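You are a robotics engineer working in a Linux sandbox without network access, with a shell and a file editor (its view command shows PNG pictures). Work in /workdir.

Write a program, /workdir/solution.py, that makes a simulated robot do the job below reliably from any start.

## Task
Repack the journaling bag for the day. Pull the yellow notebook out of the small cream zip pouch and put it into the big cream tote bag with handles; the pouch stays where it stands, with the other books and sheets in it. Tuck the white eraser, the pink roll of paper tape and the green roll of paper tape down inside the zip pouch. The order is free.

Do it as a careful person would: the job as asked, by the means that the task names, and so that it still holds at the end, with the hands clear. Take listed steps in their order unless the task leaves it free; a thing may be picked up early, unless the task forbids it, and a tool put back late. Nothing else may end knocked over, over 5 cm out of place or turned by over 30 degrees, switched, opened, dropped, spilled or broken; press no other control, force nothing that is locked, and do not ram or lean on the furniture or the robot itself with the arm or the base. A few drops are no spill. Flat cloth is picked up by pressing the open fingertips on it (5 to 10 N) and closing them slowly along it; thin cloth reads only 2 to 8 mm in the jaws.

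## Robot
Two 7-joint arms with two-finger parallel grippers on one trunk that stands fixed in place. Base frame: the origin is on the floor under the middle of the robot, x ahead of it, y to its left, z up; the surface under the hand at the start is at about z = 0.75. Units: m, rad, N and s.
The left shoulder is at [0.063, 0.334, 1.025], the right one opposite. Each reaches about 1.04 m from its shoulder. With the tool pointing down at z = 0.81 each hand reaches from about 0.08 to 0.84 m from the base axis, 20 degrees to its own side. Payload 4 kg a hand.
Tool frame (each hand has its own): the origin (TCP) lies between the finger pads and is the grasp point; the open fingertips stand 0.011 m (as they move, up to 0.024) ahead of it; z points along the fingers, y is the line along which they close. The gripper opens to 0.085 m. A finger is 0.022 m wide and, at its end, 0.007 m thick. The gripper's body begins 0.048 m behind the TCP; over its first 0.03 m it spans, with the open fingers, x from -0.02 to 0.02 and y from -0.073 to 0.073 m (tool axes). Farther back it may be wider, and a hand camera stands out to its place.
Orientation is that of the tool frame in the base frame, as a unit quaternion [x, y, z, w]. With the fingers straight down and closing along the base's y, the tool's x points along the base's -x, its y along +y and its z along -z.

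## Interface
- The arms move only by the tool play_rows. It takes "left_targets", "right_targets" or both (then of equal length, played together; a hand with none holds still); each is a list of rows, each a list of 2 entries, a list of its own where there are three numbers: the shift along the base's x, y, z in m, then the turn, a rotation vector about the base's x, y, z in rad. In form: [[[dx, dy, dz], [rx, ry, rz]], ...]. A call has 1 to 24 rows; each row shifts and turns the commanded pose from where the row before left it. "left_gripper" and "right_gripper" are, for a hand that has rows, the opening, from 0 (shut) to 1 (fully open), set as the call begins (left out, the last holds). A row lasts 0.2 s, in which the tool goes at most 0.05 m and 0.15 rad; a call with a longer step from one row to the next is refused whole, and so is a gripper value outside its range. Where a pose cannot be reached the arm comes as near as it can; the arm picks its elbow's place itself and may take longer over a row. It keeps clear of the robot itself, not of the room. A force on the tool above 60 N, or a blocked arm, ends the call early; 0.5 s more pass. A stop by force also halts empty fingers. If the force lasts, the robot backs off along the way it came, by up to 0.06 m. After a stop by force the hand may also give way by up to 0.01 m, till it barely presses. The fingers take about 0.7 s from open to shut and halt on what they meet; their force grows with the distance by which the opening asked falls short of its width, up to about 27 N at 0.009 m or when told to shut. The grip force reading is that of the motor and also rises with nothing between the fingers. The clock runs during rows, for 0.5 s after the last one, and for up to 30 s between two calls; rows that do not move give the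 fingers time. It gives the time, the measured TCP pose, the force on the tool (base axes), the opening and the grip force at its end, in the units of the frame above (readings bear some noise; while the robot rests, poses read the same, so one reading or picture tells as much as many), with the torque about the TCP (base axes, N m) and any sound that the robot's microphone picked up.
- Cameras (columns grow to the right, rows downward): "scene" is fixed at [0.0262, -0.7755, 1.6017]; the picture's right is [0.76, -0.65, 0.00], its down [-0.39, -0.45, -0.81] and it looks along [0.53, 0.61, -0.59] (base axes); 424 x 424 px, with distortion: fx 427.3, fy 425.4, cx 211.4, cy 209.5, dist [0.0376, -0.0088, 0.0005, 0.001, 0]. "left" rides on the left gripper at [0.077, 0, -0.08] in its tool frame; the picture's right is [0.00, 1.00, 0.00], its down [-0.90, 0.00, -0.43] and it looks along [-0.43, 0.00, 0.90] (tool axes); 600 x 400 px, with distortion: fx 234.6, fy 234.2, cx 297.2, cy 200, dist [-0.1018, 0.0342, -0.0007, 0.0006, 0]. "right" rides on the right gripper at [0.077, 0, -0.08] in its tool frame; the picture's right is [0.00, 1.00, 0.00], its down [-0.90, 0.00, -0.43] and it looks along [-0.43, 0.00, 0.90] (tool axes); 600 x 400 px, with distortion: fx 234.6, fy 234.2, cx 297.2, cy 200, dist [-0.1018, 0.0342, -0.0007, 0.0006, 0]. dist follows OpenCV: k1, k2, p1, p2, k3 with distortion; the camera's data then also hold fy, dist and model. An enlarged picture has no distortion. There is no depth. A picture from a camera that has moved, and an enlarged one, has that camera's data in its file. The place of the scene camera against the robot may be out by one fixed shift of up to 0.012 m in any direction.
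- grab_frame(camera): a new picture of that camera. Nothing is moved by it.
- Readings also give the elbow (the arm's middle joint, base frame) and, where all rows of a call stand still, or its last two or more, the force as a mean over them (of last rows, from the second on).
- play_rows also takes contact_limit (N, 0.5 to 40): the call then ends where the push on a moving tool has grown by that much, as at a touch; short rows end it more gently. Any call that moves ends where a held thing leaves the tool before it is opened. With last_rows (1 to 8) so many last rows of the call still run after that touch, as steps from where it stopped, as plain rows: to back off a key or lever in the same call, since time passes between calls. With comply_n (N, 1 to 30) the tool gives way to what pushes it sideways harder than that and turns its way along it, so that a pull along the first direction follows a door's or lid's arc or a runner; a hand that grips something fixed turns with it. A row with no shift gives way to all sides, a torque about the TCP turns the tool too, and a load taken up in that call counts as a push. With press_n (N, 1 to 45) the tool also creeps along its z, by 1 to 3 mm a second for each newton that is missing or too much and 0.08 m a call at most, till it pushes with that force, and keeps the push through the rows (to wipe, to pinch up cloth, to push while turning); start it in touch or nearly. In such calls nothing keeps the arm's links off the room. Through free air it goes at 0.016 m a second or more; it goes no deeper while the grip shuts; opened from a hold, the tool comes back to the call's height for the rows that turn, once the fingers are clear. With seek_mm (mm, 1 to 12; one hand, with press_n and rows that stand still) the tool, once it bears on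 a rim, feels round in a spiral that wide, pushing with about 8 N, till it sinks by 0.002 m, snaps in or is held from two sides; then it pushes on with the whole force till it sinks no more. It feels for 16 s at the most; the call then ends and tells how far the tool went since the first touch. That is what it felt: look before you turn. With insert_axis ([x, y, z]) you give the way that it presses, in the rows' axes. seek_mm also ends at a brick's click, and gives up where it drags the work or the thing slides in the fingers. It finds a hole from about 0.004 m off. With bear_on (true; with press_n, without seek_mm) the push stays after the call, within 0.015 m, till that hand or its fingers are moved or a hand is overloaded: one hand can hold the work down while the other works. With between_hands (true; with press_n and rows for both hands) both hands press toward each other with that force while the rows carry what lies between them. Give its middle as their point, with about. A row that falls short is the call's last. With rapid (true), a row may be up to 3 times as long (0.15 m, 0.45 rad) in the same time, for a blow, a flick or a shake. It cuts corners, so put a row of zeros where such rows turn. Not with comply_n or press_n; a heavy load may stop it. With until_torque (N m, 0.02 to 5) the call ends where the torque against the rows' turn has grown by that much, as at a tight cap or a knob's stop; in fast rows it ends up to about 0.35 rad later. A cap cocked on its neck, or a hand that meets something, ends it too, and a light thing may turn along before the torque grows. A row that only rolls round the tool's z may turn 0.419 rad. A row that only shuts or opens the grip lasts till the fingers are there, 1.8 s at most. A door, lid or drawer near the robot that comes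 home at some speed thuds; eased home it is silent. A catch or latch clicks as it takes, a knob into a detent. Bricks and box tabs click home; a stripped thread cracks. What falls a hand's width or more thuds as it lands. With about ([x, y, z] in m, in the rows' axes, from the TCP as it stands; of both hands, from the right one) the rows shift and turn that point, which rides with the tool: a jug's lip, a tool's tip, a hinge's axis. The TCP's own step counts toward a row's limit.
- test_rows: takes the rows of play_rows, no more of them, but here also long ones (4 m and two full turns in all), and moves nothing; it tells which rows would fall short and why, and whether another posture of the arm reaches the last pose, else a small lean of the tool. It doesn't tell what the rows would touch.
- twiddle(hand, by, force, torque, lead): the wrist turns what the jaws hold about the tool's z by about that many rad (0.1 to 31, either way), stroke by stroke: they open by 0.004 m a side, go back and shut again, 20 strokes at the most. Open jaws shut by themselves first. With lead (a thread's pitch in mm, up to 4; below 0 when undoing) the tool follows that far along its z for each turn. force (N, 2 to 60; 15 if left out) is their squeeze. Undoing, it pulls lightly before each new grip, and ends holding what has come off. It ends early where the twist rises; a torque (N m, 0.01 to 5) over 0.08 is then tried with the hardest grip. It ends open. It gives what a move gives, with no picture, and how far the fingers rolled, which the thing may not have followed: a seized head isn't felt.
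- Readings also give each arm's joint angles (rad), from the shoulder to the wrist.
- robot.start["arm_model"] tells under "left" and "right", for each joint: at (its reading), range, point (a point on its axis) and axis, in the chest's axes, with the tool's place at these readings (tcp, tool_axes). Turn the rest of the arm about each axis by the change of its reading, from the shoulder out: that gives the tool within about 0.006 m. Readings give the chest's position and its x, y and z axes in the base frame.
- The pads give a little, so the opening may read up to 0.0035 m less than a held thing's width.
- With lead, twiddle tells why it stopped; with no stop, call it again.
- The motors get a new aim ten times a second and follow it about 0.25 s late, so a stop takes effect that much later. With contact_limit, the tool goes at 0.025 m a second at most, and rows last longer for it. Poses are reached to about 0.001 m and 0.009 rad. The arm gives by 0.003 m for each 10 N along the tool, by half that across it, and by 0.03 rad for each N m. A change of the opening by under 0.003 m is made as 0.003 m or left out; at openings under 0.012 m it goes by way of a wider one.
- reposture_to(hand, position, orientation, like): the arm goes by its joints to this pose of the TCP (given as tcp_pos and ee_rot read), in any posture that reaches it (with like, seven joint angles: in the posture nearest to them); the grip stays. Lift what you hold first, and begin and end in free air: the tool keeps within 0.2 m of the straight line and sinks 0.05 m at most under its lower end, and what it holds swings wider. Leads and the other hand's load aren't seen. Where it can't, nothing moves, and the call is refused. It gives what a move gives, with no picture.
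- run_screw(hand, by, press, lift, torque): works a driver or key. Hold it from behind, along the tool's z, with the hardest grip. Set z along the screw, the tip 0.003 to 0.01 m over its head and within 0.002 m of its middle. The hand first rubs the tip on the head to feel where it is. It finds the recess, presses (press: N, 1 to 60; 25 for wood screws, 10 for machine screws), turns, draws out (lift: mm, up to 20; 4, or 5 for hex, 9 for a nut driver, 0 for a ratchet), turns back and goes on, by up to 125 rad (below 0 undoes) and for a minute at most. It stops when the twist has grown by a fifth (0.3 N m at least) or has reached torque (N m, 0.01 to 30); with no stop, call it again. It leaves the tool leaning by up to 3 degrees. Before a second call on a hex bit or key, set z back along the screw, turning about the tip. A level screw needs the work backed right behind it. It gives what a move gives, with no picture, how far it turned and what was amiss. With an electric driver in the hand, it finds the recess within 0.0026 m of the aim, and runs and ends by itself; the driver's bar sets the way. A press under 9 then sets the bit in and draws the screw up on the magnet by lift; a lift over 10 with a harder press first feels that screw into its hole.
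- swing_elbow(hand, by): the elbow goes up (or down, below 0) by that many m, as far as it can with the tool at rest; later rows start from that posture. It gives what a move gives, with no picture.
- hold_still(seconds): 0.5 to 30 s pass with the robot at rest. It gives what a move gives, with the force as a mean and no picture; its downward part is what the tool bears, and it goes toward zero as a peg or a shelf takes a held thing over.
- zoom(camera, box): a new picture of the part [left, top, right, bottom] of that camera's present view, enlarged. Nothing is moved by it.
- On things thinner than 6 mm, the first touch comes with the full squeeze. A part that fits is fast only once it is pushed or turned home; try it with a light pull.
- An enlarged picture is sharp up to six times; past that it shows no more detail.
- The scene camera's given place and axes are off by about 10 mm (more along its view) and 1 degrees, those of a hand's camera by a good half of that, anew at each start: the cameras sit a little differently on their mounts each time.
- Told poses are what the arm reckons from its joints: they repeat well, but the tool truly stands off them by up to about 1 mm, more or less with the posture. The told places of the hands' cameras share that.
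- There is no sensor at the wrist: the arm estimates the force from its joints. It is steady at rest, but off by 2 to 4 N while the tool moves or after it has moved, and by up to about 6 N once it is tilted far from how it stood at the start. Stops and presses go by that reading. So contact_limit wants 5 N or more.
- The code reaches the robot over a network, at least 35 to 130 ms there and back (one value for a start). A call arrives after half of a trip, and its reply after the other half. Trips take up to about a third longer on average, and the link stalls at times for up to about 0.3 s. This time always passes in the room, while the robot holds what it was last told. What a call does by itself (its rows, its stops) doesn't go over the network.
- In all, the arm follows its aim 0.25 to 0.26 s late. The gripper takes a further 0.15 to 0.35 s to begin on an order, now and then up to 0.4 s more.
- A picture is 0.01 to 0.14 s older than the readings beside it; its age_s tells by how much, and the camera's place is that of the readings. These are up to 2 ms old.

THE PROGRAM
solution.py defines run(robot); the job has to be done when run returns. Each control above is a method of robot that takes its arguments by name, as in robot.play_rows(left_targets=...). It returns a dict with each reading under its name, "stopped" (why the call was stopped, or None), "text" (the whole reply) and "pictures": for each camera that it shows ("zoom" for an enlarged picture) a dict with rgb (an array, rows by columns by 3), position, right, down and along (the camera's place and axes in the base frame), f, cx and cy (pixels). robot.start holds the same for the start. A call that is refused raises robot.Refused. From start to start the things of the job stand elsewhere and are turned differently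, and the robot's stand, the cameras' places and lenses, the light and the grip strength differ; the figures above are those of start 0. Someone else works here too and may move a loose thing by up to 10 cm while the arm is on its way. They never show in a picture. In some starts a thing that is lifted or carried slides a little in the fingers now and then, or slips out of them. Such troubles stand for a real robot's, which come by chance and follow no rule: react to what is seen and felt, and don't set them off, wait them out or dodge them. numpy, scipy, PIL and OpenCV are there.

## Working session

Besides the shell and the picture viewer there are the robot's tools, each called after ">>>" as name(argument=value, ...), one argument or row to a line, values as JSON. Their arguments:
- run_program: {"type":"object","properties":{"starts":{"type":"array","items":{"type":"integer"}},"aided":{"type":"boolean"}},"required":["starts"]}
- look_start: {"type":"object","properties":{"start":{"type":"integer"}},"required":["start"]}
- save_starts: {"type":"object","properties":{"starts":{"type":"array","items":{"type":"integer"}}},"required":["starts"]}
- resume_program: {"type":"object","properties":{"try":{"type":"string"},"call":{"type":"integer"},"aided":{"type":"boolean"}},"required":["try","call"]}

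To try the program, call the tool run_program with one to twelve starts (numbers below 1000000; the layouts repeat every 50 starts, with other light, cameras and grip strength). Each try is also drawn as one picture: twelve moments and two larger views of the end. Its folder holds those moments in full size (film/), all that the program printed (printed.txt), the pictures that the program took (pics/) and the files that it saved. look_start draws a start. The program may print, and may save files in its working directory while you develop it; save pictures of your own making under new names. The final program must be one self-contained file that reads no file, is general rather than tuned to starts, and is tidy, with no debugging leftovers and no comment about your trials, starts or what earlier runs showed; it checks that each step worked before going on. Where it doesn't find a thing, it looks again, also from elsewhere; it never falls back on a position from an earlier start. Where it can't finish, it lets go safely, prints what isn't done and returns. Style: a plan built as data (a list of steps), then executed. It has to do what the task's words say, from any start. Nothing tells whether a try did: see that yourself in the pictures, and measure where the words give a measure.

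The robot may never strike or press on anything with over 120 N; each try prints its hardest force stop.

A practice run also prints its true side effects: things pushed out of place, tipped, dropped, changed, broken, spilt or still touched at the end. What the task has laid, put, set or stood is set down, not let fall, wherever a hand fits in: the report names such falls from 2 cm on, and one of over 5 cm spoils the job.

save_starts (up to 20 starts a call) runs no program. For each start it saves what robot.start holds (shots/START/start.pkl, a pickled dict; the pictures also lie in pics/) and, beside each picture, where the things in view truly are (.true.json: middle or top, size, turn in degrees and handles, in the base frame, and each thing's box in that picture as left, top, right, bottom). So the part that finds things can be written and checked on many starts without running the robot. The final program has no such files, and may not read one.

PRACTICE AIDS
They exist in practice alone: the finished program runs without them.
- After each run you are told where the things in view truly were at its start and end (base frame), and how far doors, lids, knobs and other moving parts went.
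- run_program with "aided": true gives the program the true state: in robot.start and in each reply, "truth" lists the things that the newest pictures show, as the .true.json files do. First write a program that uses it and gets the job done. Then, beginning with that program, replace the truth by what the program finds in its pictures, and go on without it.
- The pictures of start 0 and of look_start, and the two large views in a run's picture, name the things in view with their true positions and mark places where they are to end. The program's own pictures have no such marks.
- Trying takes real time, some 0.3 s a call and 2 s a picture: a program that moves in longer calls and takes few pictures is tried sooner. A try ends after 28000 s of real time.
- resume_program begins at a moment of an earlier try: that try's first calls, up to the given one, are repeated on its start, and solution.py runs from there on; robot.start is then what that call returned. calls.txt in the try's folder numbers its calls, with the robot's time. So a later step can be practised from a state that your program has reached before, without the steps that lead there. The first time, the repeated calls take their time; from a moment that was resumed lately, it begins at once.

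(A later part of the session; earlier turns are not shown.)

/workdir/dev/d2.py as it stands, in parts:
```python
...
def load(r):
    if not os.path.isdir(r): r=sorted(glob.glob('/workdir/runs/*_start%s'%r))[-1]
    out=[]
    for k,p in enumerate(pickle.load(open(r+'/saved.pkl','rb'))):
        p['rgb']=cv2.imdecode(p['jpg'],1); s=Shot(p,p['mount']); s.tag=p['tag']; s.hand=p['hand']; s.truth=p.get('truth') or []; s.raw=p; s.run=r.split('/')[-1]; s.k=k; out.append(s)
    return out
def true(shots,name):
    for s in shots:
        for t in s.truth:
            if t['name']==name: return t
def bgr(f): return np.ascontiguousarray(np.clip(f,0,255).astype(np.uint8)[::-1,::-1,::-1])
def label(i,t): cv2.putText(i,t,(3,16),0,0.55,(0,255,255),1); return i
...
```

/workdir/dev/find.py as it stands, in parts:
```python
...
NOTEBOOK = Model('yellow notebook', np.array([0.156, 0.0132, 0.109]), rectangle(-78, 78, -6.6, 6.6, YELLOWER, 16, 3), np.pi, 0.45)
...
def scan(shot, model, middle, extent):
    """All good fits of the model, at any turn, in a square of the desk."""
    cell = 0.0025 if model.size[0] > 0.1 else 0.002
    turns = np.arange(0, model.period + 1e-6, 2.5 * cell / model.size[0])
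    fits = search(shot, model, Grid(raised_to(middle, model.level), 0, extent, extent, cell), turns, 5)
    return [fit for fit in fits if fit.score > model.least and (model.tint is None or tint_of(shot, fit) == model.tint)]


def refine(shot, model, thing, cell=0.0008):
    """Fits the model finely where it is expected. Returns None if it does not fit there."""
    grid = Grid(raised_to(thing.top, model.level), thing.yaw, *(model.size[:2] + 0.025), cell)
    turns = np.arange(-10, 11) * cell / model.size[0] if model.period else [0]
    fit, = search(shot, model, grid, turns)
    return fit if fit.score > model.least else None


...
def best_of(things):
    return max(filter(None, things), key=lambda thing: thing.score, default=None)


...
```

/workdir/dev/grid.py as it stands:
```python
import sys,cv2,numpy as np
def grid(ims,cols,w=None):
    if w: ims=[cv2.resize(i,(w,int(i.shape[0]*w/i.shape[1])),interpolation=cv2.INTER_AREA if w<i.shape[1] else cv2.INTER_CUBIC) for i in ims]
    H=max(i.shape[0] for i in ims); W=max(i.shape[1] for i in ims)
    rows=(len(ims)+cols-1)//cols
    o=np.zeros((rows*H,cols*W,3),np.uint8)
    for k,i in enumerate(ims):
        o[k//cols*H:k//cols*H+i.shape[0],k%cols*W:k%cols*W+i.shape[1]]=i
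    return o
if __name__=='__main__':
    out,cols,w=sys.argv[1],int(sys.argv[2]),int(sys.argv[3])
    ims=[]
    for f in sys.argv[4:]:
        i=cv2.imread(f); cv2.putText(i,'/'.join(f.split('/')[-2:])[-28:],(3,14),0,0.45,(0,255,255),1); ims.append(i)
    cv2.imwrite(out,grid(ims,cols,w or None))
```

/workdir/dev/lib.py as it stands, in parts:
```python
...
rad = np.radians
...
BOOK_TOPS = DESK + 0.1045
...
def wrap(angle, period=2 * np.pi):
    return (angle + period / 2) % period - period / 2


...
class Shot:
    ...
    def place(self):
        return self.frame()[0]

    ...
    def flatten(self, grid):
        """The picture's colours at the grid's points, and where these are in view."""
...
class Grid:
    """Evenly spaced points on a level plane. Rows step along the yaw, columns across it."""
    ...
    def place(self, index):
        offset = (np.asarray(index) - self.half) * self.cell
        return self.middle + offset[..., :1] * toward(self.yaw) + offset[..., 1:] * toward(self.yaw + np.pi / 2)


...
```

```bash
cd /workdir/dev; sed -n 330,644p job.py; cat dbg.py d2.py
```

```text
        upright = grasp.leading(raised_to(sunk.point(grasp.lead), BOOK_TOPS - 0.001))
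        askew = grasp.leading(upright.point(grasp.lead), NOTEBOOK_SKEW)
        for rise in (0.003, 0.006, 0.01):
            clear = upright.moved(UP * rise)
            arm.follow([clear, clear, askew.moved(UP * rise), askew.moved(UP * 0.001)], step=0.012, turn=0.06)
            if not self.holding or arm.lower(askew, 0.006, 0.004, step=0.002) > -0.004 or not self.holding:
                return
            arm.go([upright.moved(-UP * 0.005), sunk], step=0.01)
        raise Trouble('it does not come to stand on its neighbours')

    def regrip_notebook(self, model):
        arm, grasp = self.arm, self.held
        standing = grasp.leading(raised_to(arm.pose.point(grasp.lead), BOOK_TOPS - 0.001), wrap(arm.pose.heading - grasp.pose.heading))
        self.held = None
        arm.grip(0.021)
        arm.lower(standing.moved(-UP * REGRIP), step=0.005)
        arm.grip(0)
        self.hold(replace(grasp, pose=standing))
        arm.go([arm.eased(arm.pose.moved(UP * 0.035))], step=0.012)
        self.check_hold()

    def stow_notebook(self, model):
        if not self.held:
            return
        arm = self.arm
        arm.follow([arm.eased(arm.pose.moved(UP * 0.075 - toward(arm.pose.heading) * 0.03))], step=0.025)
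        for offset in (0, -0.01, 0.006):
            way, _ = way_into_tote(self.held, self.places[PLANNER], offset) or (None, None)
            if way is None:
                continue
            arm.go(way[:1], step=0.025, turn=0.1)
            self.check_hold()
            arm.go(way[1:2], step=0.015)
            arm.follow(way[2:], step=0.005, contact_limit=10)
            self.check_hold()
            self.stowed()
            if arm.pose.point(self.held.lead)[2] < DESK + 0.032:
                break
        else:
            raise Trouble('it meets something on its way down')
        self.release(0.01)
        back = arm.pose.moved(arm.pose.rot.apply([0, 0, -0.045]))
        arm.follow([back], step=0.008)
        arm.go([back.moved([-0.06, 0, 0.14])], step=0.025)
        arm.grip(FULL_OPENING)

    def stowed(self):
        pass

    def confirm_notebook(self, model):
        shot = self.look_into_tote()
        planner = self.places[PLANNER]
        fits = scan(shot, model, planner.top - into_tote(planner) * 0.06, 0.24)
        if not any(-0.11 < (thing.top - planner.top) @ into_tote(planner) < -0.03 for thing in fits):
            raise Trouble('it does not show in the tote')

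    # The small things

    def gap(self, shift):
        gap = self.places.get(MEMO, self.places[POUCH])
        return replace(gap, top=raised_to(gap.top + gap.along * shift, BOOK_TOPS))

    def awkwardness(self, grasp):
        """How cramped a grasp is for the arm and among the things on the desk. Infinite if it cannot be made."""
        arm, pose = grasp.arm, grasp.pose
        pouch, tote = self.bags
        on_books = pose.pos[2] > BOOK_TOPS
        room = min(clearance(pose.moved(UP * rise), [tote] if on_books else [pouch, tote]) for rise in (0, 0.05))
        stretch, twist = arm.stretch(pose), abs(arm.twist(pose))
        if room < 0 or not NEAREST_WRIST < stretch < FARTHEST_WRIST - 0.003 or twist > 2.7:
            return np.inf
        if on_books:
            return 6 * abs(toward(pose.heading) @ pouch.along) + pose.pitch
        behind = np.linspace(-0.03 - 0.1 * np.sin(pose.pitch), 0.025, 14)
        under = np.stack(np.meshgrid(behind, np.linspace(-0.06, 0.06, 13)), -1)
        ground = pose.pos + under @ [toward(pose.heading), toward(pose.heading + np.pi / 2)]
        crowding = 15 * max(0, 0.05 - room) + 100 * max(0, 0.012 - min(room, clearance(pose, self.loose(grasp.model))))
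        strain = 5 * max(0, 0.4 - stretch, stretch - 0.68) + 0.3 * max(0, twist - 1.6)
        return 2 * self.clutter.share(ground) + crowding + strain

    def grasp_options(self, model):
        item = self.places[model]
        for arm, pitch in product(self.arms, (PICK_PITCH, PICK_PITCH / 2, 0)):
            for grasp in side_grasps(model, arm, item, pitch):
                cost = self.awkwardness(grasp) + 0.4 * (arm is not self.arm)
                if cost == np.inf:
                    continue
                yield replace(grasp, cost=cost + grasp.cost / 4 + self.detour_cost + 0.2 * abs(arm.twist(grasp.pose)))
                if pitch == PICK_PITCH and not item.is_on_edge and not item.is_raised:
                    yield from self.tuck_options(replace(grasp, cost=cost + grasp.cost))

    def tuck_options(self, grasp):
        arm, best = grasp.arm, SLOT_SHIFTS[grasp.model]
        for side, shift, tilt in product((1, -1), np.arange(best, grasp.width / 2 - 0.056, -0.011), (45, 40, 35, 30)):
            option = replace(grasp, side=side, shift=shift, tilt=tilt)
            goals = [in_gap(option, self.gap(shift), tilt, 0).moved(UP * 0.01), in_gap(option, self.gap(shift), 0, 0)]
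            stretch = max(map(arm.stretch, goals))
            if stretch < FARTHEST_WRIST:
                turn = abs(arm.twist(grasp.pose) - arm.twist(goals[0]))
                strain = 0.2 * turn + 5 * max(0, stretch - 0.68)
                yield replace(option, cost=grasp.cost + strain + 10 * (best - shift) + 0.005 * (45 - tilt) ** 2)

    def choose_grasp(self, model):
        for grasp in sorted(self.grasp_options(model), key=lambda grasp: grasp.cost)[:30]:
            self.use(grasp.arm)
            way = self.route(self.arm.pose, grasp.pose)
            if grasp.side:
                into = way_into_gap(grasp, self.gap(grasp.shift))
                way += self.route(grasp.pose, into[0]) + into[-1:]
            if self.arm.can_follow(way):
                return grasp
        raise Trouble('no arm can take it')

    def approach(self, model):
        """Brings the open fingers over a small thing, following it if it has been moved. Returns the grasp."""
        for _ in range(5):
            if model not in self.places:
                self.search(model)
            grasp, arm = self.choose_grasp(model), self.arm
            hover = arm.eased(grasp.pose.moved(UP * 0.06))
            self.travel(hover, opening=min(grasp.width + 0.024, FULL_OPENING))
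            moved = self.sight(model, arm.look())
            if moved == np.inf:
                self.travel(arm.view(grasp.item.top, 0.3))
                moved = self.sight(model, arm.look())
            if moved == np.inf:
                self.lose(model, grasp.item.top)
            elif moved < 0.014:
                if not arm.is_at(hover):
                    self.travel(hover)
                ways = side_grasps(model, arm, self.places[model], grasp.pose.pitch)
                nearest = min(ways, key=lambda other: abs(wrap(other.pose.heading - grasp.pose.heading)))
                return replace(grasp, item=nearest.item, pose=nearest.pose, lead=nearest.lead)
        raise Trouble('it does not stay in its place')

    def take(self, model):
        grasp = self.approach(model)
        arm = self.arm
        arm.go([grasp.pose.moved(UP * 0.04), grasp.pose.moved(UP * 0.02)], step=0.02)
        if arm.lower(grasp.pose, slack=0.004, step=0.005, limit=7) > 0.004:
            raise Trouble('the fingers did not get down beside it')
        arm.grip(grasp.width - 0.012)
        self.hold(grasp)

    def set_down(self):
        """Lays the held small thing on a free spot that both arms reach. One that was on edge is tipped over there."""
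        arm, grasp = self.arm, self.held
        model, item, pitch = grasp.model, grasp.item, grasp.pose.pitch
        if item.is_on_edge:
            pitch += rad(55 if pitch < rad(10) else -55)
        level = Pose(np.zeros(3), 0, pitch)
        middle = np.array([0.45, 0, DESK - min(tips_height(level), level.point(grasp.lead)[2])])

        def cost(pose):
            crowding = max(0, 0.15 - min(thing.distance(pose.pos) for thing in self.bags + self.loose(model)))
            return self.awkwardness(replace(grasp, pose=pose)) + 10 * crowding + 2 * np.linalg.norm(pose.pos - middle)

        spots = Grid(middle, 0, 0.24, 0.36, 0.03).points.reshape(-1, 3)
        pose = min((Pose(spot, bearing(spot - arm.shoulder), pitch) for spot in spots), key=cost)
        self.travel(pose.moved(UP * 0.025), step=0.03, turn=0.12)
        self.check_hold()
        arm.lower(pose, slack=0.015, step=0.004, limit=6)
        self.release(0.02)
        top = raised_to(pose.point(grasp.pose.local(item.top)), model.level)
        self.places[model] = Thing(top, item.yaw + pose.heading - grasp.pose.heading, model.size)
        arm.go([pose.moved(UP * 0.06)], step=0.02)

    def pick(self, model):
        for self.detour_cost in (2, 5, 20):
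            self.take(model)
            if self.held.side:
                return
            self.set_down()
        raise Trouble('no arm can take it to the pouch')

    def look_at_gap(self):
        """Finds the gap between the books, with the thing to be tucked in the hand."""
        arm = self.arm
        for rise, aside in ((0.17, 0.015), (0.22, 0.02), (0.16, 0.005)):
            pouch = self.places[POUCH]
            heading = pouch.yaw + self.held.side * np.pi / 2
            pose = Pose.putting(CAMERA, pouch.top + UP * rise + toward(heading) * aside, heading)
            self.travel(arm.eased(pose, pose.local(pouch.top)), step=0.03, turn=0.12)
            self.check_hold()
            shot = arm.look()
            gap = gap_in(shot, pouch)
            if gap:
                self.places[MEMO] = gap
                return self.gap(self.held.shift)
            self.sight(POUCH, shot)
        raise Trouble('the gap between the books does not show')

    def tuck(self, model):
        """Works the held thing into the gap, sawing a little if it sticks, and leaves it standing there."""
        arm, grasp = self.arm, self.held
        gap = self.look_at_gap()
        over, wedged, *upright = way_into_gap(grasp, gap)
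        arm.go([arm.eased(over.moved(UP * 0.03), grasp.lead), over], step=0.02, turn=0.1)
        arm.settle(over)
        unloaded = arm.read('wrist_force')[2]
        for stroke in (0, 0.004, -0.004):
            arm.follow([wedged.moved(gap.along * stroke)], step=0.003, contact_limit=7)
            self.inserted(gap, BOOK_TOPS - arm.pose.point(grasp.lead)[2])
            self.check_hold()
            if arm.pose.point(grasp.lead)[2] > BOOK_TOPS - 0.002 or arm.read('wrist_force')[2] > unloaded + 6:
                raise Trouble('it does not go in between the books')
            if arm.pose.pos[2] < wedged.pos[2] + 0.002:
                break
        else:
            raise Trouble('it sticks between the books')
        arm.follow(upright, step=0.003, turn=0.06, contact_limit=7)
        self.inserted(gap, BOOK_TOPS - arm.pose.point(grasp.lead)[2])
        if arm.pose.point(grasp.lead)[2] > BOOK_TOPS - 0.0065 or arm.pose.pitch > PICK_PITCH - rad(70):
            raise Trouble('it does not stand upright between the books')
        self.release(0.008)
        self.lose(model, gap.top)
        arm.follow([arm.pose.moved(UP * 0.05)], step=0.015)

    def inserted(self, slot, depth):
        pass

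    def press_down(self, model):
        """Presses the shut fingertips down to the books' tops, so that nothing is left standing out of the gap."""
        arm = self.arm
        down = Pose.putting([TIP_HALF_WIDTH, 0, TIP_AHEAD], raised_to(self.clues[model], BOOK_TOPS + 0.003), arm.pose.heading, arm.pose.pitch)
        arm.go([down.moved(UP * 0.05)], step=0.015)
        arm.grip(0)
        height = arm.lower(down, step=0.005)
        self.pressed(height)
        arm.go([down.moved(UP * 0.06)], step=0.02)
        arm.grip(FULL_OPENING)
        if height > 0.015:
            raise Trouble('it stands out of the pouch')

    def pressed(self, height):
        pass

    def confirm_tucked(self, model):
        pouch = self.places[POUCH]
        self.travel(self.arm.view(pouch.top, 0.24))
        if self.spot(model, self.arm.look(), pouch.top):
            raise Trouble('it has not gone down between the books')

    # When a step fails

    def let_go(self):
        """Lowers what is held until it rests on something, and opens the fingers."""
        arm = self.arm
        drop = arm.pose.point(self.held.lead)[2] - DESK
        arm.follow([arm.pose.moved(-UP * drop)], step=0.005, contact_limit=5)
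        self.release(0.01)

    def recover(self):
        arm, grasp = self.arm, self.held
        if grasp and grasp.model in SLOT_SHIFTS:
            if self.holding:
                with suppress(Trouble, self.robot.Refused):
                    arm.go([arm.eased(arm.pose.moved(UP * 0.03))], step=0.008)
                    self.set_down()
            if self.held:
                self.lose(grasp.model, arm.pose.pos)
        if self.holding:
            self.let_go()
        elif arm.opening > arm.asked + 0.0015:
            self.release(0.01)
        self.held = None
        arm.follow([arm.eased(arm.pose.moved(UP * 0.05))], step=0.012)
        self.park()
        arm.grip(FULL_OPENING)


# ---------------------------------------------------------------- the plan

@dataclass
class Step:
    """Actions that are run in turn on a thing, and again if one fails. Without an essential step the rest cannot be done."""
    aim: str
    actions: list
    things: tuple = ()
    essential: bool = False


PLAN = [
    Step('find the bags', [Job.survey], essential=True),
    Step('pull the yellow notebook out of the pouch',
         [Job.pinch_notebook, Job.lift_notebook, Job.stand_notebook, Job.regrip_notebook], (NOTEBOOK,), essential=True),
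    Step('put the yellow notebook into the tote', [Job.stow_notebook, Job.confirm_notebook], (NOTEBOOK,)),
    *[Step(f'tuck the {model.name} into the pouch', [Job.pick, Job.tuck, Job.press_down, Job.confirm_tucked], (model,))
      for model in SLOT_SHIFTS],
    Step('bring the hands clear', [Job.park]),
]


def carry_out(job, step):
    for _ in range(6):
        try:
            for action in step.actions:
                action(job, *step.things)
            return True
        except (Trouble, job.robot.Refused) as trouble:
            print(f'{step.aim}: {trouble}')
            with suppress(Trouble, job.robot.Refused):
                job.recover()
            if isinstance(trouble, Lost):
                break
    return False


def run(robot):
    job = Job(robot)
    blocked = False
    for step in PLAN:
        if blocked or not carry_out(job, step):
            print(f'NOT DONE: {step.aim}')
            blocked = blocked or step.essential


# ================= development logging (not part of the final program)
import pickle, sys, time as _time
np.set_printoptions(precision=1, suppress=True, linewidth=200)
_S = dict(saved=[], stack=[], log=open('log.txt', 'w'), truth={}, job=None, ref=None)
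def L(*a):
    j = _S['job']
    print('%6.1f' % j.arm.readings['time'], *a, file=_S['log'], flush=True)
_NAMES = {'pink roll': 'washi tape roll', 'green roll': 'washi tape roll', 'eraser': 'eraser', 'pouch': 'canvas zip pouch', 'yellow notebook': 'yellow notebook', 'tote': 'canvas tote bag'}
def _true(arm, model, near):
    c = [t for t in arm.readings.get('truth') or [] if t['name'] == _NAMES[model.name]]
    return min(c, key=lambda t: np.linalg.norm(np.subtract(t['centre'], near))) if c else None
_look = Arm.look
def look(self):
    shot = _look(self)
    j = _S['job']; tag = _S['stack'][-1] if _S['stack'] else ''
    p = self.readings['pictures'][self.hand]
    _S['saved'].append(dict({k: v for k, v in p.items() if k != 'rgb'}, jpg=cv2.imencode('.jpg', p['rgb'], [1, 97])[1], tag=tag, hand=self.hand, truth=self.readings.get('truth'), pos=self.read('tcp_pos'), quat=self.read('ee_rot'),
                            opening=self.opening, mount=self.mount, time=self.readings['time'], held=j.held and dict(name=j.held.model.name, pose=(j.held.pose.pos, j.held.pose.heading, j.held.pose.pitch, j.held.pose.roll), lead=j.held.lead, width=j.held.width)))
    msg = ''
    if j.held:
        t = _true(self, j.held.model, self.pose.pos)
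        if t:
            loc = self.pose.local(np.array(t['centre']))
            if _S['ref'] is None or _S['ref'][0] is not j.held.pose: _S['ref'] = (j.held.pose, loc)
            msg = 'inhand %s tilt %s yaw %s' % ((loc - _S['ref'][1]) * 1e3, t.get('tilt'), t.get('yaw'))
    L('  look', len(_S['saved']) - 1, tag, self.hand, 'w %.1f' % (self.opening * 1e3), msg)
    return shot
Arm.look = look
_call = Arm.call
def call(self, control, **a):
    r = _call(self, control, **a)
    if r.get('stopped') and 'changed by as much' not in str(r['stopped']): L('  STOPPED', str(r['stopped'])[:80], self.pose.pos * 1e3)
    for line in r['text'].split('\n'):
        if 'out of reach' in line or 'sound' in line.lower() or 'heard' in line: L('  TEXT', line[:200])
    return r
Arm.call = call
_spot = Job.spot
def spot(self, model, shot, near):
    th = _spot(self, model, shot, near)
    t = _true(self.arm, model, near if th is None else th.top)
    L('  spot', model.name, None if th is None else 'at %s %s%s score %.2f moved %s' % (th.top[:2] * 1e3, 'EDGE' * bool(th.is_on_edge and model in SLOT_SHIFTS), 'RAISED' * bool(th.is_raised), th.score, (th.top - near)[:2] * 1e3), '' if t is None else ('true %s' % t['centre'] if th is None else 'err %s' % ((th.top - t['centre'])[:2] * 1e3)))
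    return th
Job.spot = spot
_gap_in = gap_in
def gap_in(shot, pouch):
    s = _gap_in(shot, pouch)
    L('  gap', s and 'centre %.1f width %.1f yaw %.1f' % ((s.top - pouch.top) @ pouch.across * 1e3, s.size[1] * 1e3, np.degrees(s.yaw)))
    return s
def _wrap(name):
    f = getattr(Job, name)
    def g(self, *a, **k):
        _S['job'] = self; _S['stack'].append(name)
        if name in _LOUD: L(name, *[x.name for x in a if isinstance(x, Model)])
        try:
            r = f(self, *a, **k)
            if isinstance(r, Grasp): L('  grasp', r.arm.hand, 'head %.0f pitch %.0f side %d width %.0f tilt %d shift %.0f cost %.2f' % (np.degrees(r.pose.heading), np.degrees(r.pose.pitch), r.side, r.width * 1e3, r.tilt, r.shift * 1e3, r.cost))
            if name == 'hold' and self.arm.readings.get('truth'):
                t = _true(self.arm, self.held.model, self.arm.pose.pos)
                if t: _S['ref'] = (self.held.pose, self.arm.pose.local(np.array(t['centre'])))
            if name == 'hold': L('  hold w %.1f dz %.1f' % (self.arm.opening * 1e3, (self.arm.pose.pos - a[0].pose.pos)[2] * 1e3))
            return r
        except Exception as e:
            if not hasattr(e, 'logged'): L('  TROUBLE in', name, repr(e)[:300], 'w %.1f' % (self.arm.opening * 1e3), self.arm.pose.pos * 1e3, np.array(self.arm.read('joint angles'))); e.logged = 1
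            raise
        finally:
            _S['stack'].pop()
    setattr(Job, name, g)
    return f, g
_QUIET = {'checked', 'stowed', 'pressed', 'release', 'gap', 'tuck_options', 'spot', 'fits', 'is_plausible', 'likely_spots', 'lose', 'look_closely', 'find_notebook', 'route', 'travel', 'loose', 'slot', 'awkwardness', 'grasp_options', 'inserted', 'sight', 'note', 'use', 'check_hold'}
_LOUD = {n for n, f in vars(Job).items() if callable(f) and not n.startswith('_')} - _QUIET - {'hold', 'choose_grasp', 'choose_book_grasp', 'look_into_tote', 'look_into_pouch', 'survey_shots', 'pick'}
_map = dict(_wrap(n) for n, f in list(vars(Job).items()) if callable(f) and not n.startswith('_') and n not in _QUIET)
for _step in PLAN: _step.actions = [_map.get(f, f) for f in _step.actions]
def inserted(self, slot, depth): L('  inserted depth %.1f pitch %.0f w %.1f' % (depth * 1e3, np.degrees(self.arm.pose.pitch), self.arm.opening * 1e3), self.arm.read('wrist_force'))
Job.inserted = inserted
def checked(self, book, grasp):
    t = _true(self.arm, NOTEBOOK, book.top); foot = grasp.pose.point(grasp.lead)
    L('  book: second look - first', (book.top - foot)[:2] * 1e3, 'yaw %.1f %.1f' % (np.degrees(grasp.pose.heading), np.degrees(book.yaw)), 'first - true', None if t is None else (foot - t['centre'])[:2] * 1e3)
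Job.checked = checked
def stowed(self): L('  stowed at %.1f' % ((self.arm.pose.point(self.held.lead)[2] - DESK) * 1e3), self.arm.read('wrist_force'))
Job.stowed = stowed
def pressed(self, h): L('  pressed %.1f' % (h * 1e3))
Job.pressed = pressed
_lower = Arm.lower
def lower(self, *a, **k):
    h = _lower(self, *a, **k); L('  lower %.1f' % (h * 1e3), self.read('wrist_force')); return h
Arm.lower = lower
_unwind = Arm.unwind
def unwind(self, goal):
    _unwind(self, goal); L('  unwind', self.hand, self.is_at(goal), np.array(self.read('joint angles')))
Arm.unwind = unwind
_run = run
def run(robot):
    try:
        _run(robot)
    finally:
        L('end')
        pickle.dump(_S['saved'], open('saved.pkl', 'wb'))
import sys,pickle,os,glob; sys.path.insert(0,'/workdir/dev')
from lib import *
from grid import grid as G
np.set_printoptions(precision=2,suppress=True,linewidth=180)
def load(r):
    if not os.path.isdir(r): r=sorted(glob.glob('/workdir/runs/*_start%s'%r))[-1]
    out=[]
    for k,p in enumerate(pickle.load(open(r+'/saved.pkl','rb'))):
        p['rgb']=cv2.imdecode(p['jpg'],1); s=Shot(p,p['mount']); s.tag=p['tag']; s.hand=p['hand']; s.truth=p.get('truth') or []; s.raw=p; s.run=r.split('/')[-1]; s.k=k; out.append(s)
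    return out
def true(shots,name):
    for s in shots:
        for t in s.truth:
            if t['name']==name: return t
def bgr(f): return np.ascontiguousarray(np.clip(f,0,255).astype(np.uint8)[::-1,::-1,::-1])
def label(i,t): cv2.putText(i,t,(3,16),0,0.55,(0,255,255),1); return i
def pic(s): return label(np.ascontiguousarray(s.rgb[...,::-1]),f'{s.run} {s.k} {s.tag}')
if __name__=='__main__':
    ims=[]
    for a in sys.argv[2:]:
        r,ks=a.split(':'); S=load(r); ims+=[pic(S[int(k)]) for k in ks.split(',')]
    cv2.imwrite('/workdir/v/a.png',G(ims,int(sys.argv[1])))
```

```bash
cd /workdir/runs; cut -c1-200 035_start257/log.txt | head -80; echo; cat 035_start257/printed.txt | head -30
```

```text
   0.0 survey
  12.9   unwind left True [-0.1  0.2 -0.2  1.4  0.   1.5 -1.6]
  14.0   look 0 survey_shots left w 85.3 
  18.4   look 1 survey_shots left w 85.3 
  21.4   look 2 survey_shots left w 85.3 
  41.8   unwind right True [-0.1  0.2 -0.1  1.4  0.   1.5 -1.6]
  42.9   look 3 survey_shots right w 85.3 
  47.4   look 4 survey_shots right w 85.3 
  50.2   look 5 survey_shots right w 85.3 
  52.9 pinch_notebook yellow notebook
  52.9   grasp right head -7 pitch 15 side 0 width 13 tilt 0 shift 0 cost 1.87
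  52.9 park
  85.2   unwind left True [-0.7 -0.1 -0.1  1.5 -0.1  1.5  0.1]
  93.7   look 6 look_into_tote right w 85.3 
  93.7   spot tote at [973.2  28.6]  score 0.63 moved [1.6 0. ] err [5.2 4.6]
  99.3   look 7 look_into_pouch right w 85.3 
  99.3   spot pouch at [ 671.9 -155.6]  score 0.90 moved [-0.7 -1.2] err [ 0.9 -0.6]
  99.3   grasp right head -8 pitch 15 side 0 width 13 tilt 0 shift 0 cost 2.22
 103.0   look 8 pinch_notebook right w 22.0 
 103.0   book: second look - first [-1.5  0.2] yaw -7.8 -7.6 first - true [0.6 1.6]
 108.2   lower 0.9 [-0.2, 0.5, 0.0]
 109.8   hold w 13.2 dz 1.2
 109.8 lift_notebook yellow notebook
 112.2   STOPPED stopped in row 4 (right hand): the held thing left the tool; the commanded pose  [ 666.1 -152.7  938.9]
 112.2   TROUBLE in lift_notebook Trouble('the right arm was stopped: stopped in row 4 (right hand): the held thing left the tool; the commanded pose is now the measured one') w 9.7 [ 666.1 -152.7  93
 112.2 recover
 113.8 park
 118.3   unwind right True [-0.7 -0.1 -0.1  1.5 -0.1  1.5  0.1]
 120.7 pinch_notebook yellow notebook
 120.7   grasp right head -7 pitch 15 side 0 width 13 tilt 0 shift 0 cost 2.22
 129.4   look 9 look_into_tote right w 85.3 
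 129.4   spot tote at [973.2  28.6]  score 0.67 moved [0. 0.] err [5.2 4.6]
 135.0   look 10 look_into_pouch right w 85.3 
 135.0   spot pouch at [ 671.7 -156. ]  score 0.89 moved [-0.1 -0.4] err [ 0.7 -1. ]
 135.0   grasp right head -8 pitch 15 side 0 width 13 tilt 0 shift 0 cost 2.22
 138.6   look 11 pinch_notebook right w 22.4 
 138.6   book: second look - first [-0.6 -0.4] yaw -7.8 -8.0 first - true [0.1 2.3]
 143.9   lower 0.8 [0.2, 1.4, 0.1]
 146.5   hold w 13.2 dz 1.2
 146.5 lift_notebook yellow notebook
 150.2 stand_notebook yellow notebook
 153.7   lower -0.0 [0.4, 1.0, 0.2]
 153.7 regrip_notebook yellow notebook
 156.8   lower -0.2 [-0.1, 1.2, 0.2]
 158.8   hold w 13.6 dz -19.1
 160.2   STOPPED stopped in row 3 (right hand): the held thing left the tool; the commanded pose  [ 665.4 -152.8 1001.3]
 160.2   TROUBLE in regrip_notebook Trouble('the right arm was stopped: stopped in row 3 (right hand): the held thing left the tool; the commanded pose is now the measured one') w 0.0 [ 665.4 -152.8 1
 160.2 recover
 162.5 park
 166.4   unwind right True [-0.7 -0.2 -0.1  1.5 -0.1  1.5  0.1]
 168.6 pinch_notebook yellow notebook
 168.6   grasp right head -7 pitch 15 side 0 width 13 tilt 0 shift 0 cost 2.22
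 177.5   look 12 look_into_tote right w 84.8 
 177.5   spot tote at [973.2  28.6]  score 0.65 moved [0. 0.] err [5.2 4.6]
 183.1   look 13 look_into_pouch right w 84.8 
 183.1   spot pouch None true [0.671, -0.156, 0.808]
 187.2   look 14 look_into_pouch right w 84.8 
 187.2   spot pouch None true [0.671, -0.156, 0.808]
 190.1   look 15 look_into_pouch right w 84.8 
 190.1   spot pouch None true [0.671, -0.156, 0.808]
 192.9   look 16 look_into_pouch right w 84.8 
 192.9   spot pouch None true [0.671, -0.156, 0.808]
 192.9   TROUBLE in look_into_pouch Trouble('the pouch is not where it was') w 84.8 [ 638.1 -165.9 1069.4] [-0.2  0.5 -0.7  1.4  0.4  1.  -0.3]
 192.9 recover
 195.6 park
 198.7   unwind right True [-0.7 -0.1 -0.1  1.5 -0.1  1.5  0.1]
 200.1 pinch_notebook yellow notebook
 200.1   grasp right head -7 pitch 15 side 0 width 13 tilt 0 shift 0 cost 2.22
 209.4   look 17 look_into_tote right w 84.8 
 209.4   spot tote at [973.2  28.6]  score 0.66 moved [0. 0.] err [5.2 4.6]
 214.5   look 18 look_into_pouch right w 84.8 
 214.5   spot pouch None true [0.671, -0.156, 0.808]
 218.9   look 19 look_into_pouch right w 84.8 
 218.9   spot pouch None true [0.671, -0.156, 0.808]
 221.7   look 20 look_into_pouch right w 84.8 
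 221.7   spot pouch None true [0.671, -0.156, 0.808]
 224.3   look 21 look_into_pouch right w 84.8 
 224.3   spot pouch None true [0.671, -0.156, 0.808]
 224.3   TROUBLE in look_into_pouch Trouble('the pouch is not where it was') w 84.8 [ 637.9 -165.7 1069.6] [-0.2  0.5 -0.8  1.4  0.5  1.  -0.3]
 224.3 recover

pull the yellow notebook out of the pouch: the right arm was stopped: stopped in row 4 (right hand): the held thing left the tool; the commanded pose is now the measured one
pull the yellow notebook out of the pouch: the right arm was stopped: stopped in row 3 (right hand): the held thing left the tool; the commanded pose is now the measured one
pull the yellow notebook out of the pouch: the pouch is not where it was
pull the yellow notebook out of the pouch: the pouch is not where it was
pull the yellow notebook out of the pouch: the pouch is not where it was
pull the yellow notebook out of the pouch: the pouch is not where it was
NOT DONE: pull the yellow notebook out of the pouch
NOT DONE: put the yellow notebook into the tote
NOT DONE: tuck the pink roll into the pouch
NOT DONE: tuck the green roll into the pouch
NOT DONE: tuck the eraser into the pouch
NOT DONE: bring the hands clear
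```

```bash
cd /workdir/runs; grep -n "eraser" 035_start251/log.txt | head -3; tail -n 50 035_start251/log.txt | cut -c1-200; cat 035_start251/printed.txt | head
```

```text
75: 242.2 take eraser
76: 242.2 approach eraser
79: 246.8   spot eraser at [ 506.3 -125.7]  score 0.95 moved [ 1.3 -0.4] err [ 0.3 -0.7]
 267.6   unwind right True [-0.7 -0.1 -0.2  1.5 -0.1  1.5  0.2]
 267.6   grasp left head 41 pitch 50 side 1 width 22 tilt 30 shift -44 cost 2.25
 276.7   look 17 approach left w 46.4 
 276.7   spot eraser at [449.2  -0.7]  score 0.96 moved [-0.5 -1.4] err [-0.8 -0.7]
 276.7   grasp left head 40 pitch 50 side 1 width 22 tilt 30 shift -44 cost 2.25
 279.8   lower 0.5 [1.9, -3.1, 2.1]
 281.7   hold w 22.1 dz 0.6
 281.7 tuck eraser
 281.7 look_at_gap
 283.0   STOPPED stopped in row 4 (left hand): the held thing left the tool; the commanded pose i [428.1 -18.4 886. ]
 283.0   TROUBLE in look_at_gap Trouble('the left arm was stopped: stopped in row 4 (left hand): the held thing left the tool; the commanded pose is now the measured one') w 10.5 [428.1 -18.4 886. ] [
 283.0 recover
 284.6 park
 293.0   unwind left True [-0.7 -0.1 -0.2  1.5 -0.1  1.5  0.1]
 295.4 take eraser
 295.4 approach eraser
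 295.4 search eraser
 300.3   look 18 search left w 85.3 
 300.3   spot eraser None true [0.426, -0.023, 0.756]
 300.3 park
 305.1   unwind left True [-0.7 -0.1 -0.2  1.5 -0.1  1.5  0.2]
 310.9   unwind left True [-0.1  0.2 -0.2  1.4  0.   1.5 -1.6]
 312.0   look 19 survey_shots left w 85.3 
 316.2   look 20 survey_shots left w 85.3 
 319.0   look 21 survey_shots left w 85.3 
 328.4   unwind right True [-0.1  0.2 -0.2  1.4  0.   1.5 -1.6]
 329.4   look 22 survey_shots right w 42.0 
 333.9   look 23 survey_shots right w 42.0 
 336.5   look 24 survey_shots right w 42.0 
 348.7   look 25 search left w 85.3 
 348.7   spot eraser None true [0.426, -0.023, 0.756]
 350.9   look 26 search left w 85.3 
 350.9   spot eraser None true [0.426, -0.023, 0.756]
 357.2   look 27 search left w 85.3 
 357.2   spot eraser None true [0.426, -0.023, 0.756]
 363.1   look 28 search left w 85.3 
 363.1   spot eraser None true [0.426, -0.023, 0.756]
 363.1 park
 368.6   unwind left True [-0.7 -0.1 -0.1  1.5 -0.1  1.5  0.1]
 372.2   look 29 search right w 42.0 
 372.2   spot eraser None true [0.426, -0.023, 0.756]
 378.6   look 30 search right w 42.0 
 378.6   spot eraser None true [0.426, -0.023, 0.756]
 378.6   TROUBLE in search Lost('the eraser is nowhere to be seen') w 42.0 [690.2 -21.8 984.4] [-0.   0.9 -1.1  1.1  1.   1.1 -0.6]
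 378.6 recover
 380.6 park
 385.4   unwind right True [-0.7 -0.2 -0.2  1.5 -0.1  1.5  0.2]
 387.2 park
 388.8   unwind right True [-0.7 -0.1 -0.1  1.5 -0.1  1.5  0.1]
 388.8 end
tuck the eraser into the pouch: the left arm was stopped: stopped in row 4 (left hand): the held thing left the tool; the commanded pose is now the measured one
tuck the eraser into the pouch: the eraser is nowhere to be seen
NOT DONE: tuck the eraser into the pouch
```

```bash
cd /workdir/dev; python d2.py 2 251:18,25 257:13,14; sed -n 75,90p ../runs/035_start251/log.txt | cut -c1-200
```

```text
 242.2 take eraser
 242.2 approach eraser
 242.2   grasp right head 32 pitch 0 side 0 width 22 tilt 0 shift 0 cost 2.19
 246.8   look 16 approach right w 46.4 
 246.8   spot eraser at [ 506.3 -125.7]  score 0.95 moved [ 1.3 -0.4] err [ 0.3 -0.7]
 246.8   grasp right head 32 pitch 0 side 0 width 22 tilt 0 shift 0 cost 2.19
 250.0   lower 0.2 [-0.6, 0.6, 0.7]
 251.9   hold w 22.1 dz 0.3
 251.9 set_down
 257.8   lower 1.4 [-0.8, 3.5, 2.1]
 261.0 take eraser
 261.0 approach eraser
 261.0 park
 267.6   unwind right True [-0.7 -0.1 -0.2  1.5 -0.1  1.5  0.2]
 267.6   grasp left head 41 pitch 50 side 1 width 22 tilt 30 shift -44 cost 2.25
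 276.7   look 17 approach left w 46.4 
```

View /workdir/v/a.png

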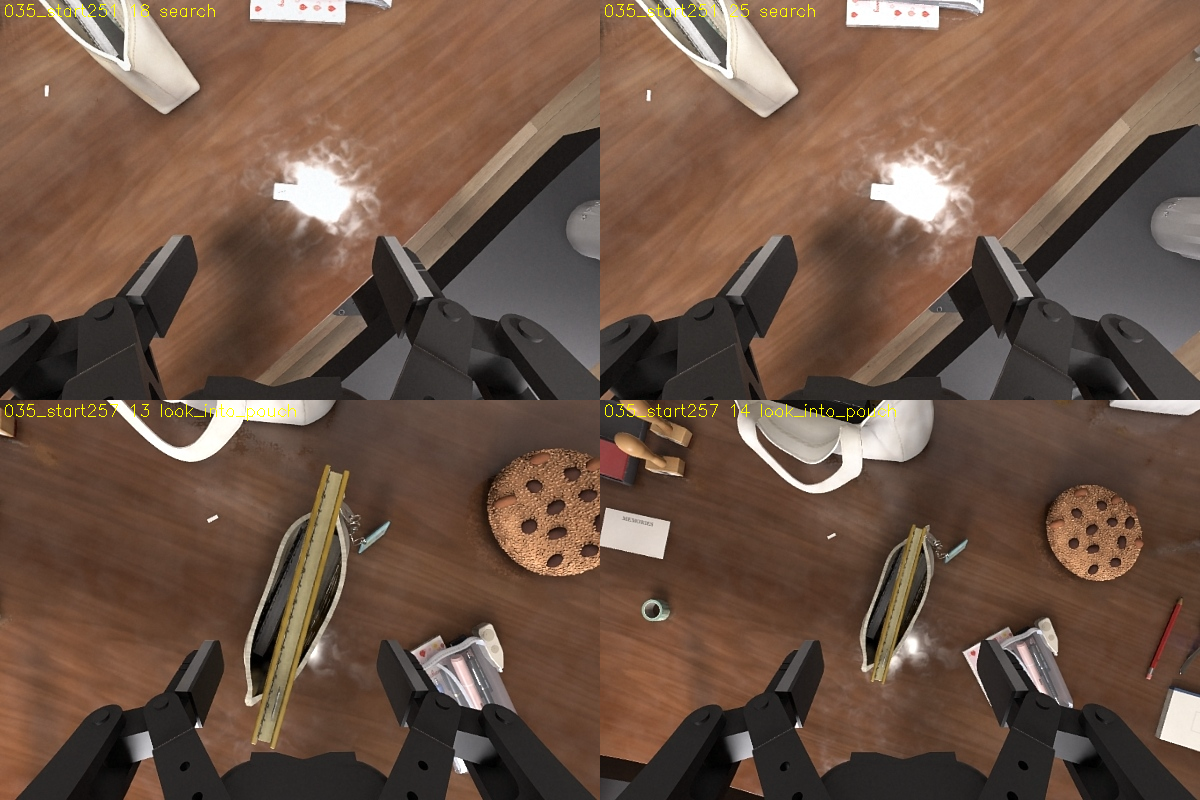

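```bash
cd /workdir/runs; for d in 02[5-9]_* 03[0-5]_*; do [ -f $d/log.txt ] && awk -v d=$d '/hold w/{t=$1; n++} /^ *[0-9.]+ [a-z_]+/{ if ($0 !~ /^ *[0-9.]+   /) act=$2" "$3} /held thing left/ && /STOPPED/{printf "%s hold#%d dt %.1f %s %s\n", d, n, $1-t, act, $NF} /do not hold/{printf "%s hold#%d dt %.1f %s nothold\n", d, n, $1-t, act}' $d/log.txt; done; ls -d 02[5-9]_* 03[0-5]_* | wc -l
```

```text
029_start212 hold#7 dt 3.0 tuck eraser 945.1]
029_start212 hold#8 dt 4.4 tuck eraser 1010.5]
029_start246 hold#6 dt 49.8 set_down  826.8]
029_start246 hold#10 dt 47.7 set_down  873.4]
034_start251 hold#1 dt 3.0 lift_notebook yellow 947.3]
034_start251 hold#4 dt 4.8 look_at_gap  1009.4]
034_start252 hold#4 dt 44.8 approach eraser nothold
034_start252 hold#4 dt 73.3 approach eraser 774.3]
034_start252 hold#4 dt 73.3 approach eraser nothold
034_start257 hold#1 dt 4.2 regrip_notebook yellow 994.1]
034_start257 hold#1 dt 11.4 regrip_notebook yellow nothold
034_start280 hold#1 dt 2.8 lift_notebook yellow 973.1]
034_start280 hold#5 dt 6.2 look_at_gap  1010.6]
034_start280 hold#6 dt 43.6 approach eraser nothold
034_start296 hold#6 dt 6.0 look_at_gap  1010.5]
035_start251 hold#6 dt 1.3 look_at_gap  ]
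035_start257 hold#1 dt 2.4 lift_notebook yellow 938.9]
035_start257 hold#3 dt 1.4 regrip_notebook yellow 1001.3]
035_start280 hold#1 dt 1.6 lift_notebook yellow 888.3]
035_start280 hold#5 dt 3.6 look_at_gap  ]
28
```

```bash
cd /workdir/dev; cp job.py job_v4.py; cp find.py find_v4.py; cat > t25.py <<'EOF'
from d2 import *
ST=replace(NOTEBOOK,floor=BOOK_TOPS)
def show(s,pt):
    r=[]
    for m in (NOTEBOOK,ST):
        m0=replace(m,least=-1)
        fits=scan(s,m0,pt,0.22)[:2]
        b=best_of(refine(s,m0,f,0.0006) for f in fits)
        r.append('scan %.2f fine %.2f %s yaw %.1f'%(fits[0].score,b.score,(b.top-pt)[:2]*1e3,np.degrees(wrap(b.yaw,np.pi))))
    print(s.run,s.k,s.tag,'cam z %.3f'%s.place[2],' | '.join(r))
for r in ['257','280','296','251','252','260']:
    S=load(r); p=true(S,'canvas zip pouch'); pt=np.array(p['centre'])
    n=0
    for s in S:
        if s.tag in('look_into_pouch','confirm_tucked') and n<6: show(s,pt); n+=1
print([t for t in load('257')[14].truth if 'yellow n' in t['name']])
EOF
python t25.py
```

```text
035_start257 7 look_into_pouch cam z 1.083 scan 0.79 fine 0.65 [6.35 1.03] yaw -7.6 | scan 0.49 fine 0.31 [-28.5    3.24] yaw -8.3
035_start257 10 look_into_pouch cam z 1.082 scan 0.81 fine 0.61 [-5.23  2.19] yaw -7.6 | scan 0.48 fine 0.32 [-28.32   1.31] yaw -7.8
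035_start257 13 look_into_pouch cam z 1.083 scan 0.75 fine 0.47 [ 28.84 -18.55] yaw 1.4 | scan 0.69 fine 0.71 [-7.5 -2.5] yaw 0.7
035_start257 14 look_into_pouch cam z 1.183 scan 0.74 fine 0.46 [25.58 -9.57] yaw 1.0 | scan 0.70 fine 0.51 [-4.4 -1.9] yaw 1.1
035_start257 15 look_into_pouch cam z 1.184 scan 0.74 fine 0.46 [-4.38  5.94] yaw 1.3 | scan 0.68 fine 0.48 [-6.8 -2.5] yaw 1.1
035_start257 16 look_into_pouch cam z 1.183 scan 0.71 fine 0.47 [ 4.78 -9.41] yaw 1.2 | scan 0.73 fine 0.49 [-4.4 -1.9] yaw 1.1
035_start280 7 look_into_pouch cam z 1.080 scan 0.74 fine 0.59 [5.64 0.78] yaw -8.5 | scan 0.55 fine 0.35 [-37.7    0.45] yaw -7.8
035_start280 10 look_into_pouch cam z 1.079 scan 0.71 fine 0.53 [-1.37  2.09] yaw -8.3 | scan 0.54 fine 0.36 [-36.23   1.8 ] yaw -8.7
035_start280 15 confirm_tucked cam z 1.109 scan 0.42 fine 0.24 [4.1  0.55] yaw -6.3 | scan 0.33 fine 0.21 [-47.72  25.19] yaw 1.9
035_start280 20 confirm_tucked cam z 1.109 scan 0.35 fine 0.25 [5.88 0.31] yaw -6.3 | scan 0.34 fine 0.22 [-67.75  25.09] yaw 3.3
035_start280 24 confirm_tucked cam z 1.107 scan 0.31 fine 0.26 [-3.63 43.77] yaw -4.3 | scan 0.32 fine 0.21 [-39.32  25.53] yaw 1.9
035_start296 7 look_into_pouch cam z 1.062 scan 0.72 fine 0.53 [3.77 0.43] yaw -8.1 | scan 0.41 fine 0.29 [-40.53   2.03] yaw -7.8
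035_start296 12 confirm_tucked cam z 1.103 scan 0.43 fine 0.30 [-4.76  0.65] yaw -7.0 | scan 0.31 fine 0.20 [14.76 16.27] yaw -8.1
035_start296 15 confirm_tucked cam z 1.115 scan 0.47 fine 0.32 [-26.27  43.87] yaw -3.7 | scan 0.44 fine 0.25 [-40.74  26.05] yaw 6.1
035_start296 18 confirm_tucked cam z 1.102 scan 0.36 fine 0.30 [ 4.85 -0.84] yaw -7.2 | scan 0.29 fine 0.18 [-18.   -29.38] yaw -12.0
035_start251 7 look_into_pouch cam z 1.070 scan 0.76 fine 0.63 [5.84 1.7 ] yaw -8.1 | scan 0.41 fine 0.28 [-34.22   0.49] yaw -8.3
035_start251 12 confirm_tucked cam z 1.106 scan 0.38 fine 0.21 [ 6.58 -1.17] yaw -6.1 | scan 0.29 fine 0.20 [-49.76  21.41] yaw 2.8
035_start251 15 confirm_tucked cam z 1.105 scan 0.32 fine 0.22 [-5.63 41.93] yaw -4.1 | scan 0.30 fine 0.20 [-49.1   21.86] yaw 2.8
034_start252 7 look_into_pouch cam z 1.064 scan 0.78 fine 0.54 [7.66 1.19] yaw -7.6 | scan 0.37 fine 0.24 [ 0. 40.] yaw -33.1
034_start252 15 confirm_tucked cam z 1.104 scan 0.42 fine 0.25 [-1.21  0.95] yaw -7.0 | scan 0.33 fine 0.20 [-27.93  70.01] yaw -33.4
034_start252 19 confirm_tucked cam z 1.105 scan 0.34 fine 0.22 [0.8  0.84] yaw -7.0 | scan 0.34 fine 0.19 [-28.42  68.56] yaw -36.4
034_start252 26 confirm_tucked cam z 1.105 scan 0.34 fine 0.21 [-12.37  44.55] yaw -4.2 | scan 0.32 fine 0.20 [-32.03  69.63] yaw -37.0
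034_start260 7 look_into_pouch cam z 1.071 scan 0.82 fine 0.59 [5.76 1.11] yaw -7.8 | scan 0.41 fine 0.26 [-36.87   4.65] yaw -7.6
034_start260 15 confirm_tucked cam z 1.112 scan 0.38 fine 0.23 [ 6.03 -0.22] yaw -7.2 | scan 0.30 fine 0.19 [-36.9  29.4] yaw -2.0
034_start260 22 confirm_tucked cam z 1.110 scan 0.30 fine 0.23 [-18.38   3.57] yaw -7.8 | scan 0.26 fine 0.23 [-30.05 -50.85] yaw 42.4
034_start260 26 confirm_tucked cam z 1.112 scan 0.25 fine 0.18 [ 20.72 -32.25] yaw -7.6 | scan 0.25 fine 0.17 [-38.96  58.18] yaw -25.5
[{'name': 'yellow notebook', 'centre': [0.665, -0.157, 0.911], 'size': [0.114, 0.156, 0.01], 'yaw': -96.0, 'tilt': 87, 'foot_top_z': [0.854, 0.969]}, {'name': 'yellow notebook cover', 'centre': [0.665, -0.15, 0.911], 'handles': [[0.665, -0.152, 0.961]], 'moves': 'turns', 'axis': [-1.0, -0.02, -0.01], 'pivot': [0.665, -0.147, 0.858], 'now': -0.0, 'shut_open': [0.0, 180.0]}]
```

```bash
cd /workdir/dev; cat > t26.py <<'EOF'
from d2 import *
S=load('257')
for t in S[7].truth:
    if abs(t['centre'][0]-0.671)<0.05 and abs(t['centre'][1]+0.156)<0.06: print(t)
ims=[]
for k,z,yaw in((7,0.859,-7.6),(13,0.9635,1),(13,0.968,1),(14,0.9635,1),(14,0.968,1)):
    g=Grid([0.665,-0.157,z],rad(yaw),0.2,0.06,0.0003)
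    f=S[k].flatten(g)[0]; i=bgr(f)
    for u in(-0.078,0.078): cv2.line(i,(0,int(g.half[0]+u/g.cell)),(30,int(g.half[0]+u/g.cell)),(0,0,255))
    ims.append(label(i,f'{k} {z}'))
cv2.imwrite('/workdir/v/a.png',np.hstack(ims))
EOF
python t26.py
```

```text
{'name': 'yellow notebook', 'centre': [0.677, -0.156, 0.808], 'size': [0.114, 0.156, 0.01], 'yaw': 82.0, 'tilt': 90, 'foot_top_z': [0.751, 0.865]}
{'name': 'canvas zip pouch', 'centre': [0.671, -0.155, 0.808], 'corners': [[0.759, -0.135, 0.75], [0.592, -0.113, 0.75], [0.583, -0.176, 0.751], [0.751, -0.199, 0.75]], 'top_z': 0.878}
{'name': 'sticker sheet', 'centre': [0.663, -0.179, 0.807], 'corners': [[0.72, -0.185, 0.862], [0.606, -0.17, 0.862], [0.605, -0.173, 0.751], [0.72, -0.189, 0.751]], 'top_z': 0.862, 'own_corners': [[0.605, -0.173, 0.751], [0.72, -0.189, 0.751], [0.72, -0.185, 0.862], [0.606, -0.17, 0.862]], 'lies_open': 0.1}
{'name': 'kraft card', 'centre': [0.666, -0.182, 0.807], 'corners': [[0.711, -0.185, 0.863], [0.622, -0.173, 0.863], [0.621, -0.177, 0.751], [0.711, -0.189, 0.751]], 'top_z': 0.863, 'own_corners': [[0.621, -0.177, 0.751], [0.711, -0.189, 0.751], [0.711, -0.185, 0.863], [0.622, -0.173, 0.863]], 'lies_open': 0.11}
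{'name': 'sticker sheet', 'centre': [0.663, -0.178, 0.805], 'corners': [[0.723, -0.185, 0.859], [0.603, -0.169, 0.859], [0.602, -0.171, 0.751], [0.723, -0.187, 0.751]], 'top_z': 0.859, 'own_corners': [[0.602, -0.171, 0.751], [0.723, -0.187, 0.751], [0.723, -0.185, 0.859], [0.603, -0.169, 0.859]], 'lies_open': 0.1}
{'name': 'yellow notebook cover', 'centre': [0.678, -0.149, 0.807], 'handles': [[0.678, -0.149, 0.857]], 'moves': 'turns', 'axis': [-0.99, 0.13, 0.0], 'pivot': [0.678, -0.15, 0.754], 'now': 0.0, 'shut_open': [0.0, 180.0]}
{'name': 'grey notebook cover', 'centre': [0.671, -0.162, 0.803], 'handles': [[0.672, -0.161, 0.852]], 'moves': 'turns', 'axis': [-0.99, 0.13, 0.0], 'pivot': [0.671, -0.162, 0.752], 'now': -0.0, 'shut_open': [0.0, 180.0]}
{'name': 'grey notebook', 'centre': [0.67, -0.17, 0.802], 'size': [0.103, 0.144, 0.015], 'yaw': 83.0, 'tilt': 91, 'foot_top_z': [0.751, 0.854]}
{'name': 'white memo book', 'centre': [0.679, -0.14, 0.803], 'size': [0.104, 0.146, 0.011], 'yaw': -89.0, 'tilt': 90, 'foot_top_z': [0.751, 0.855]}
```

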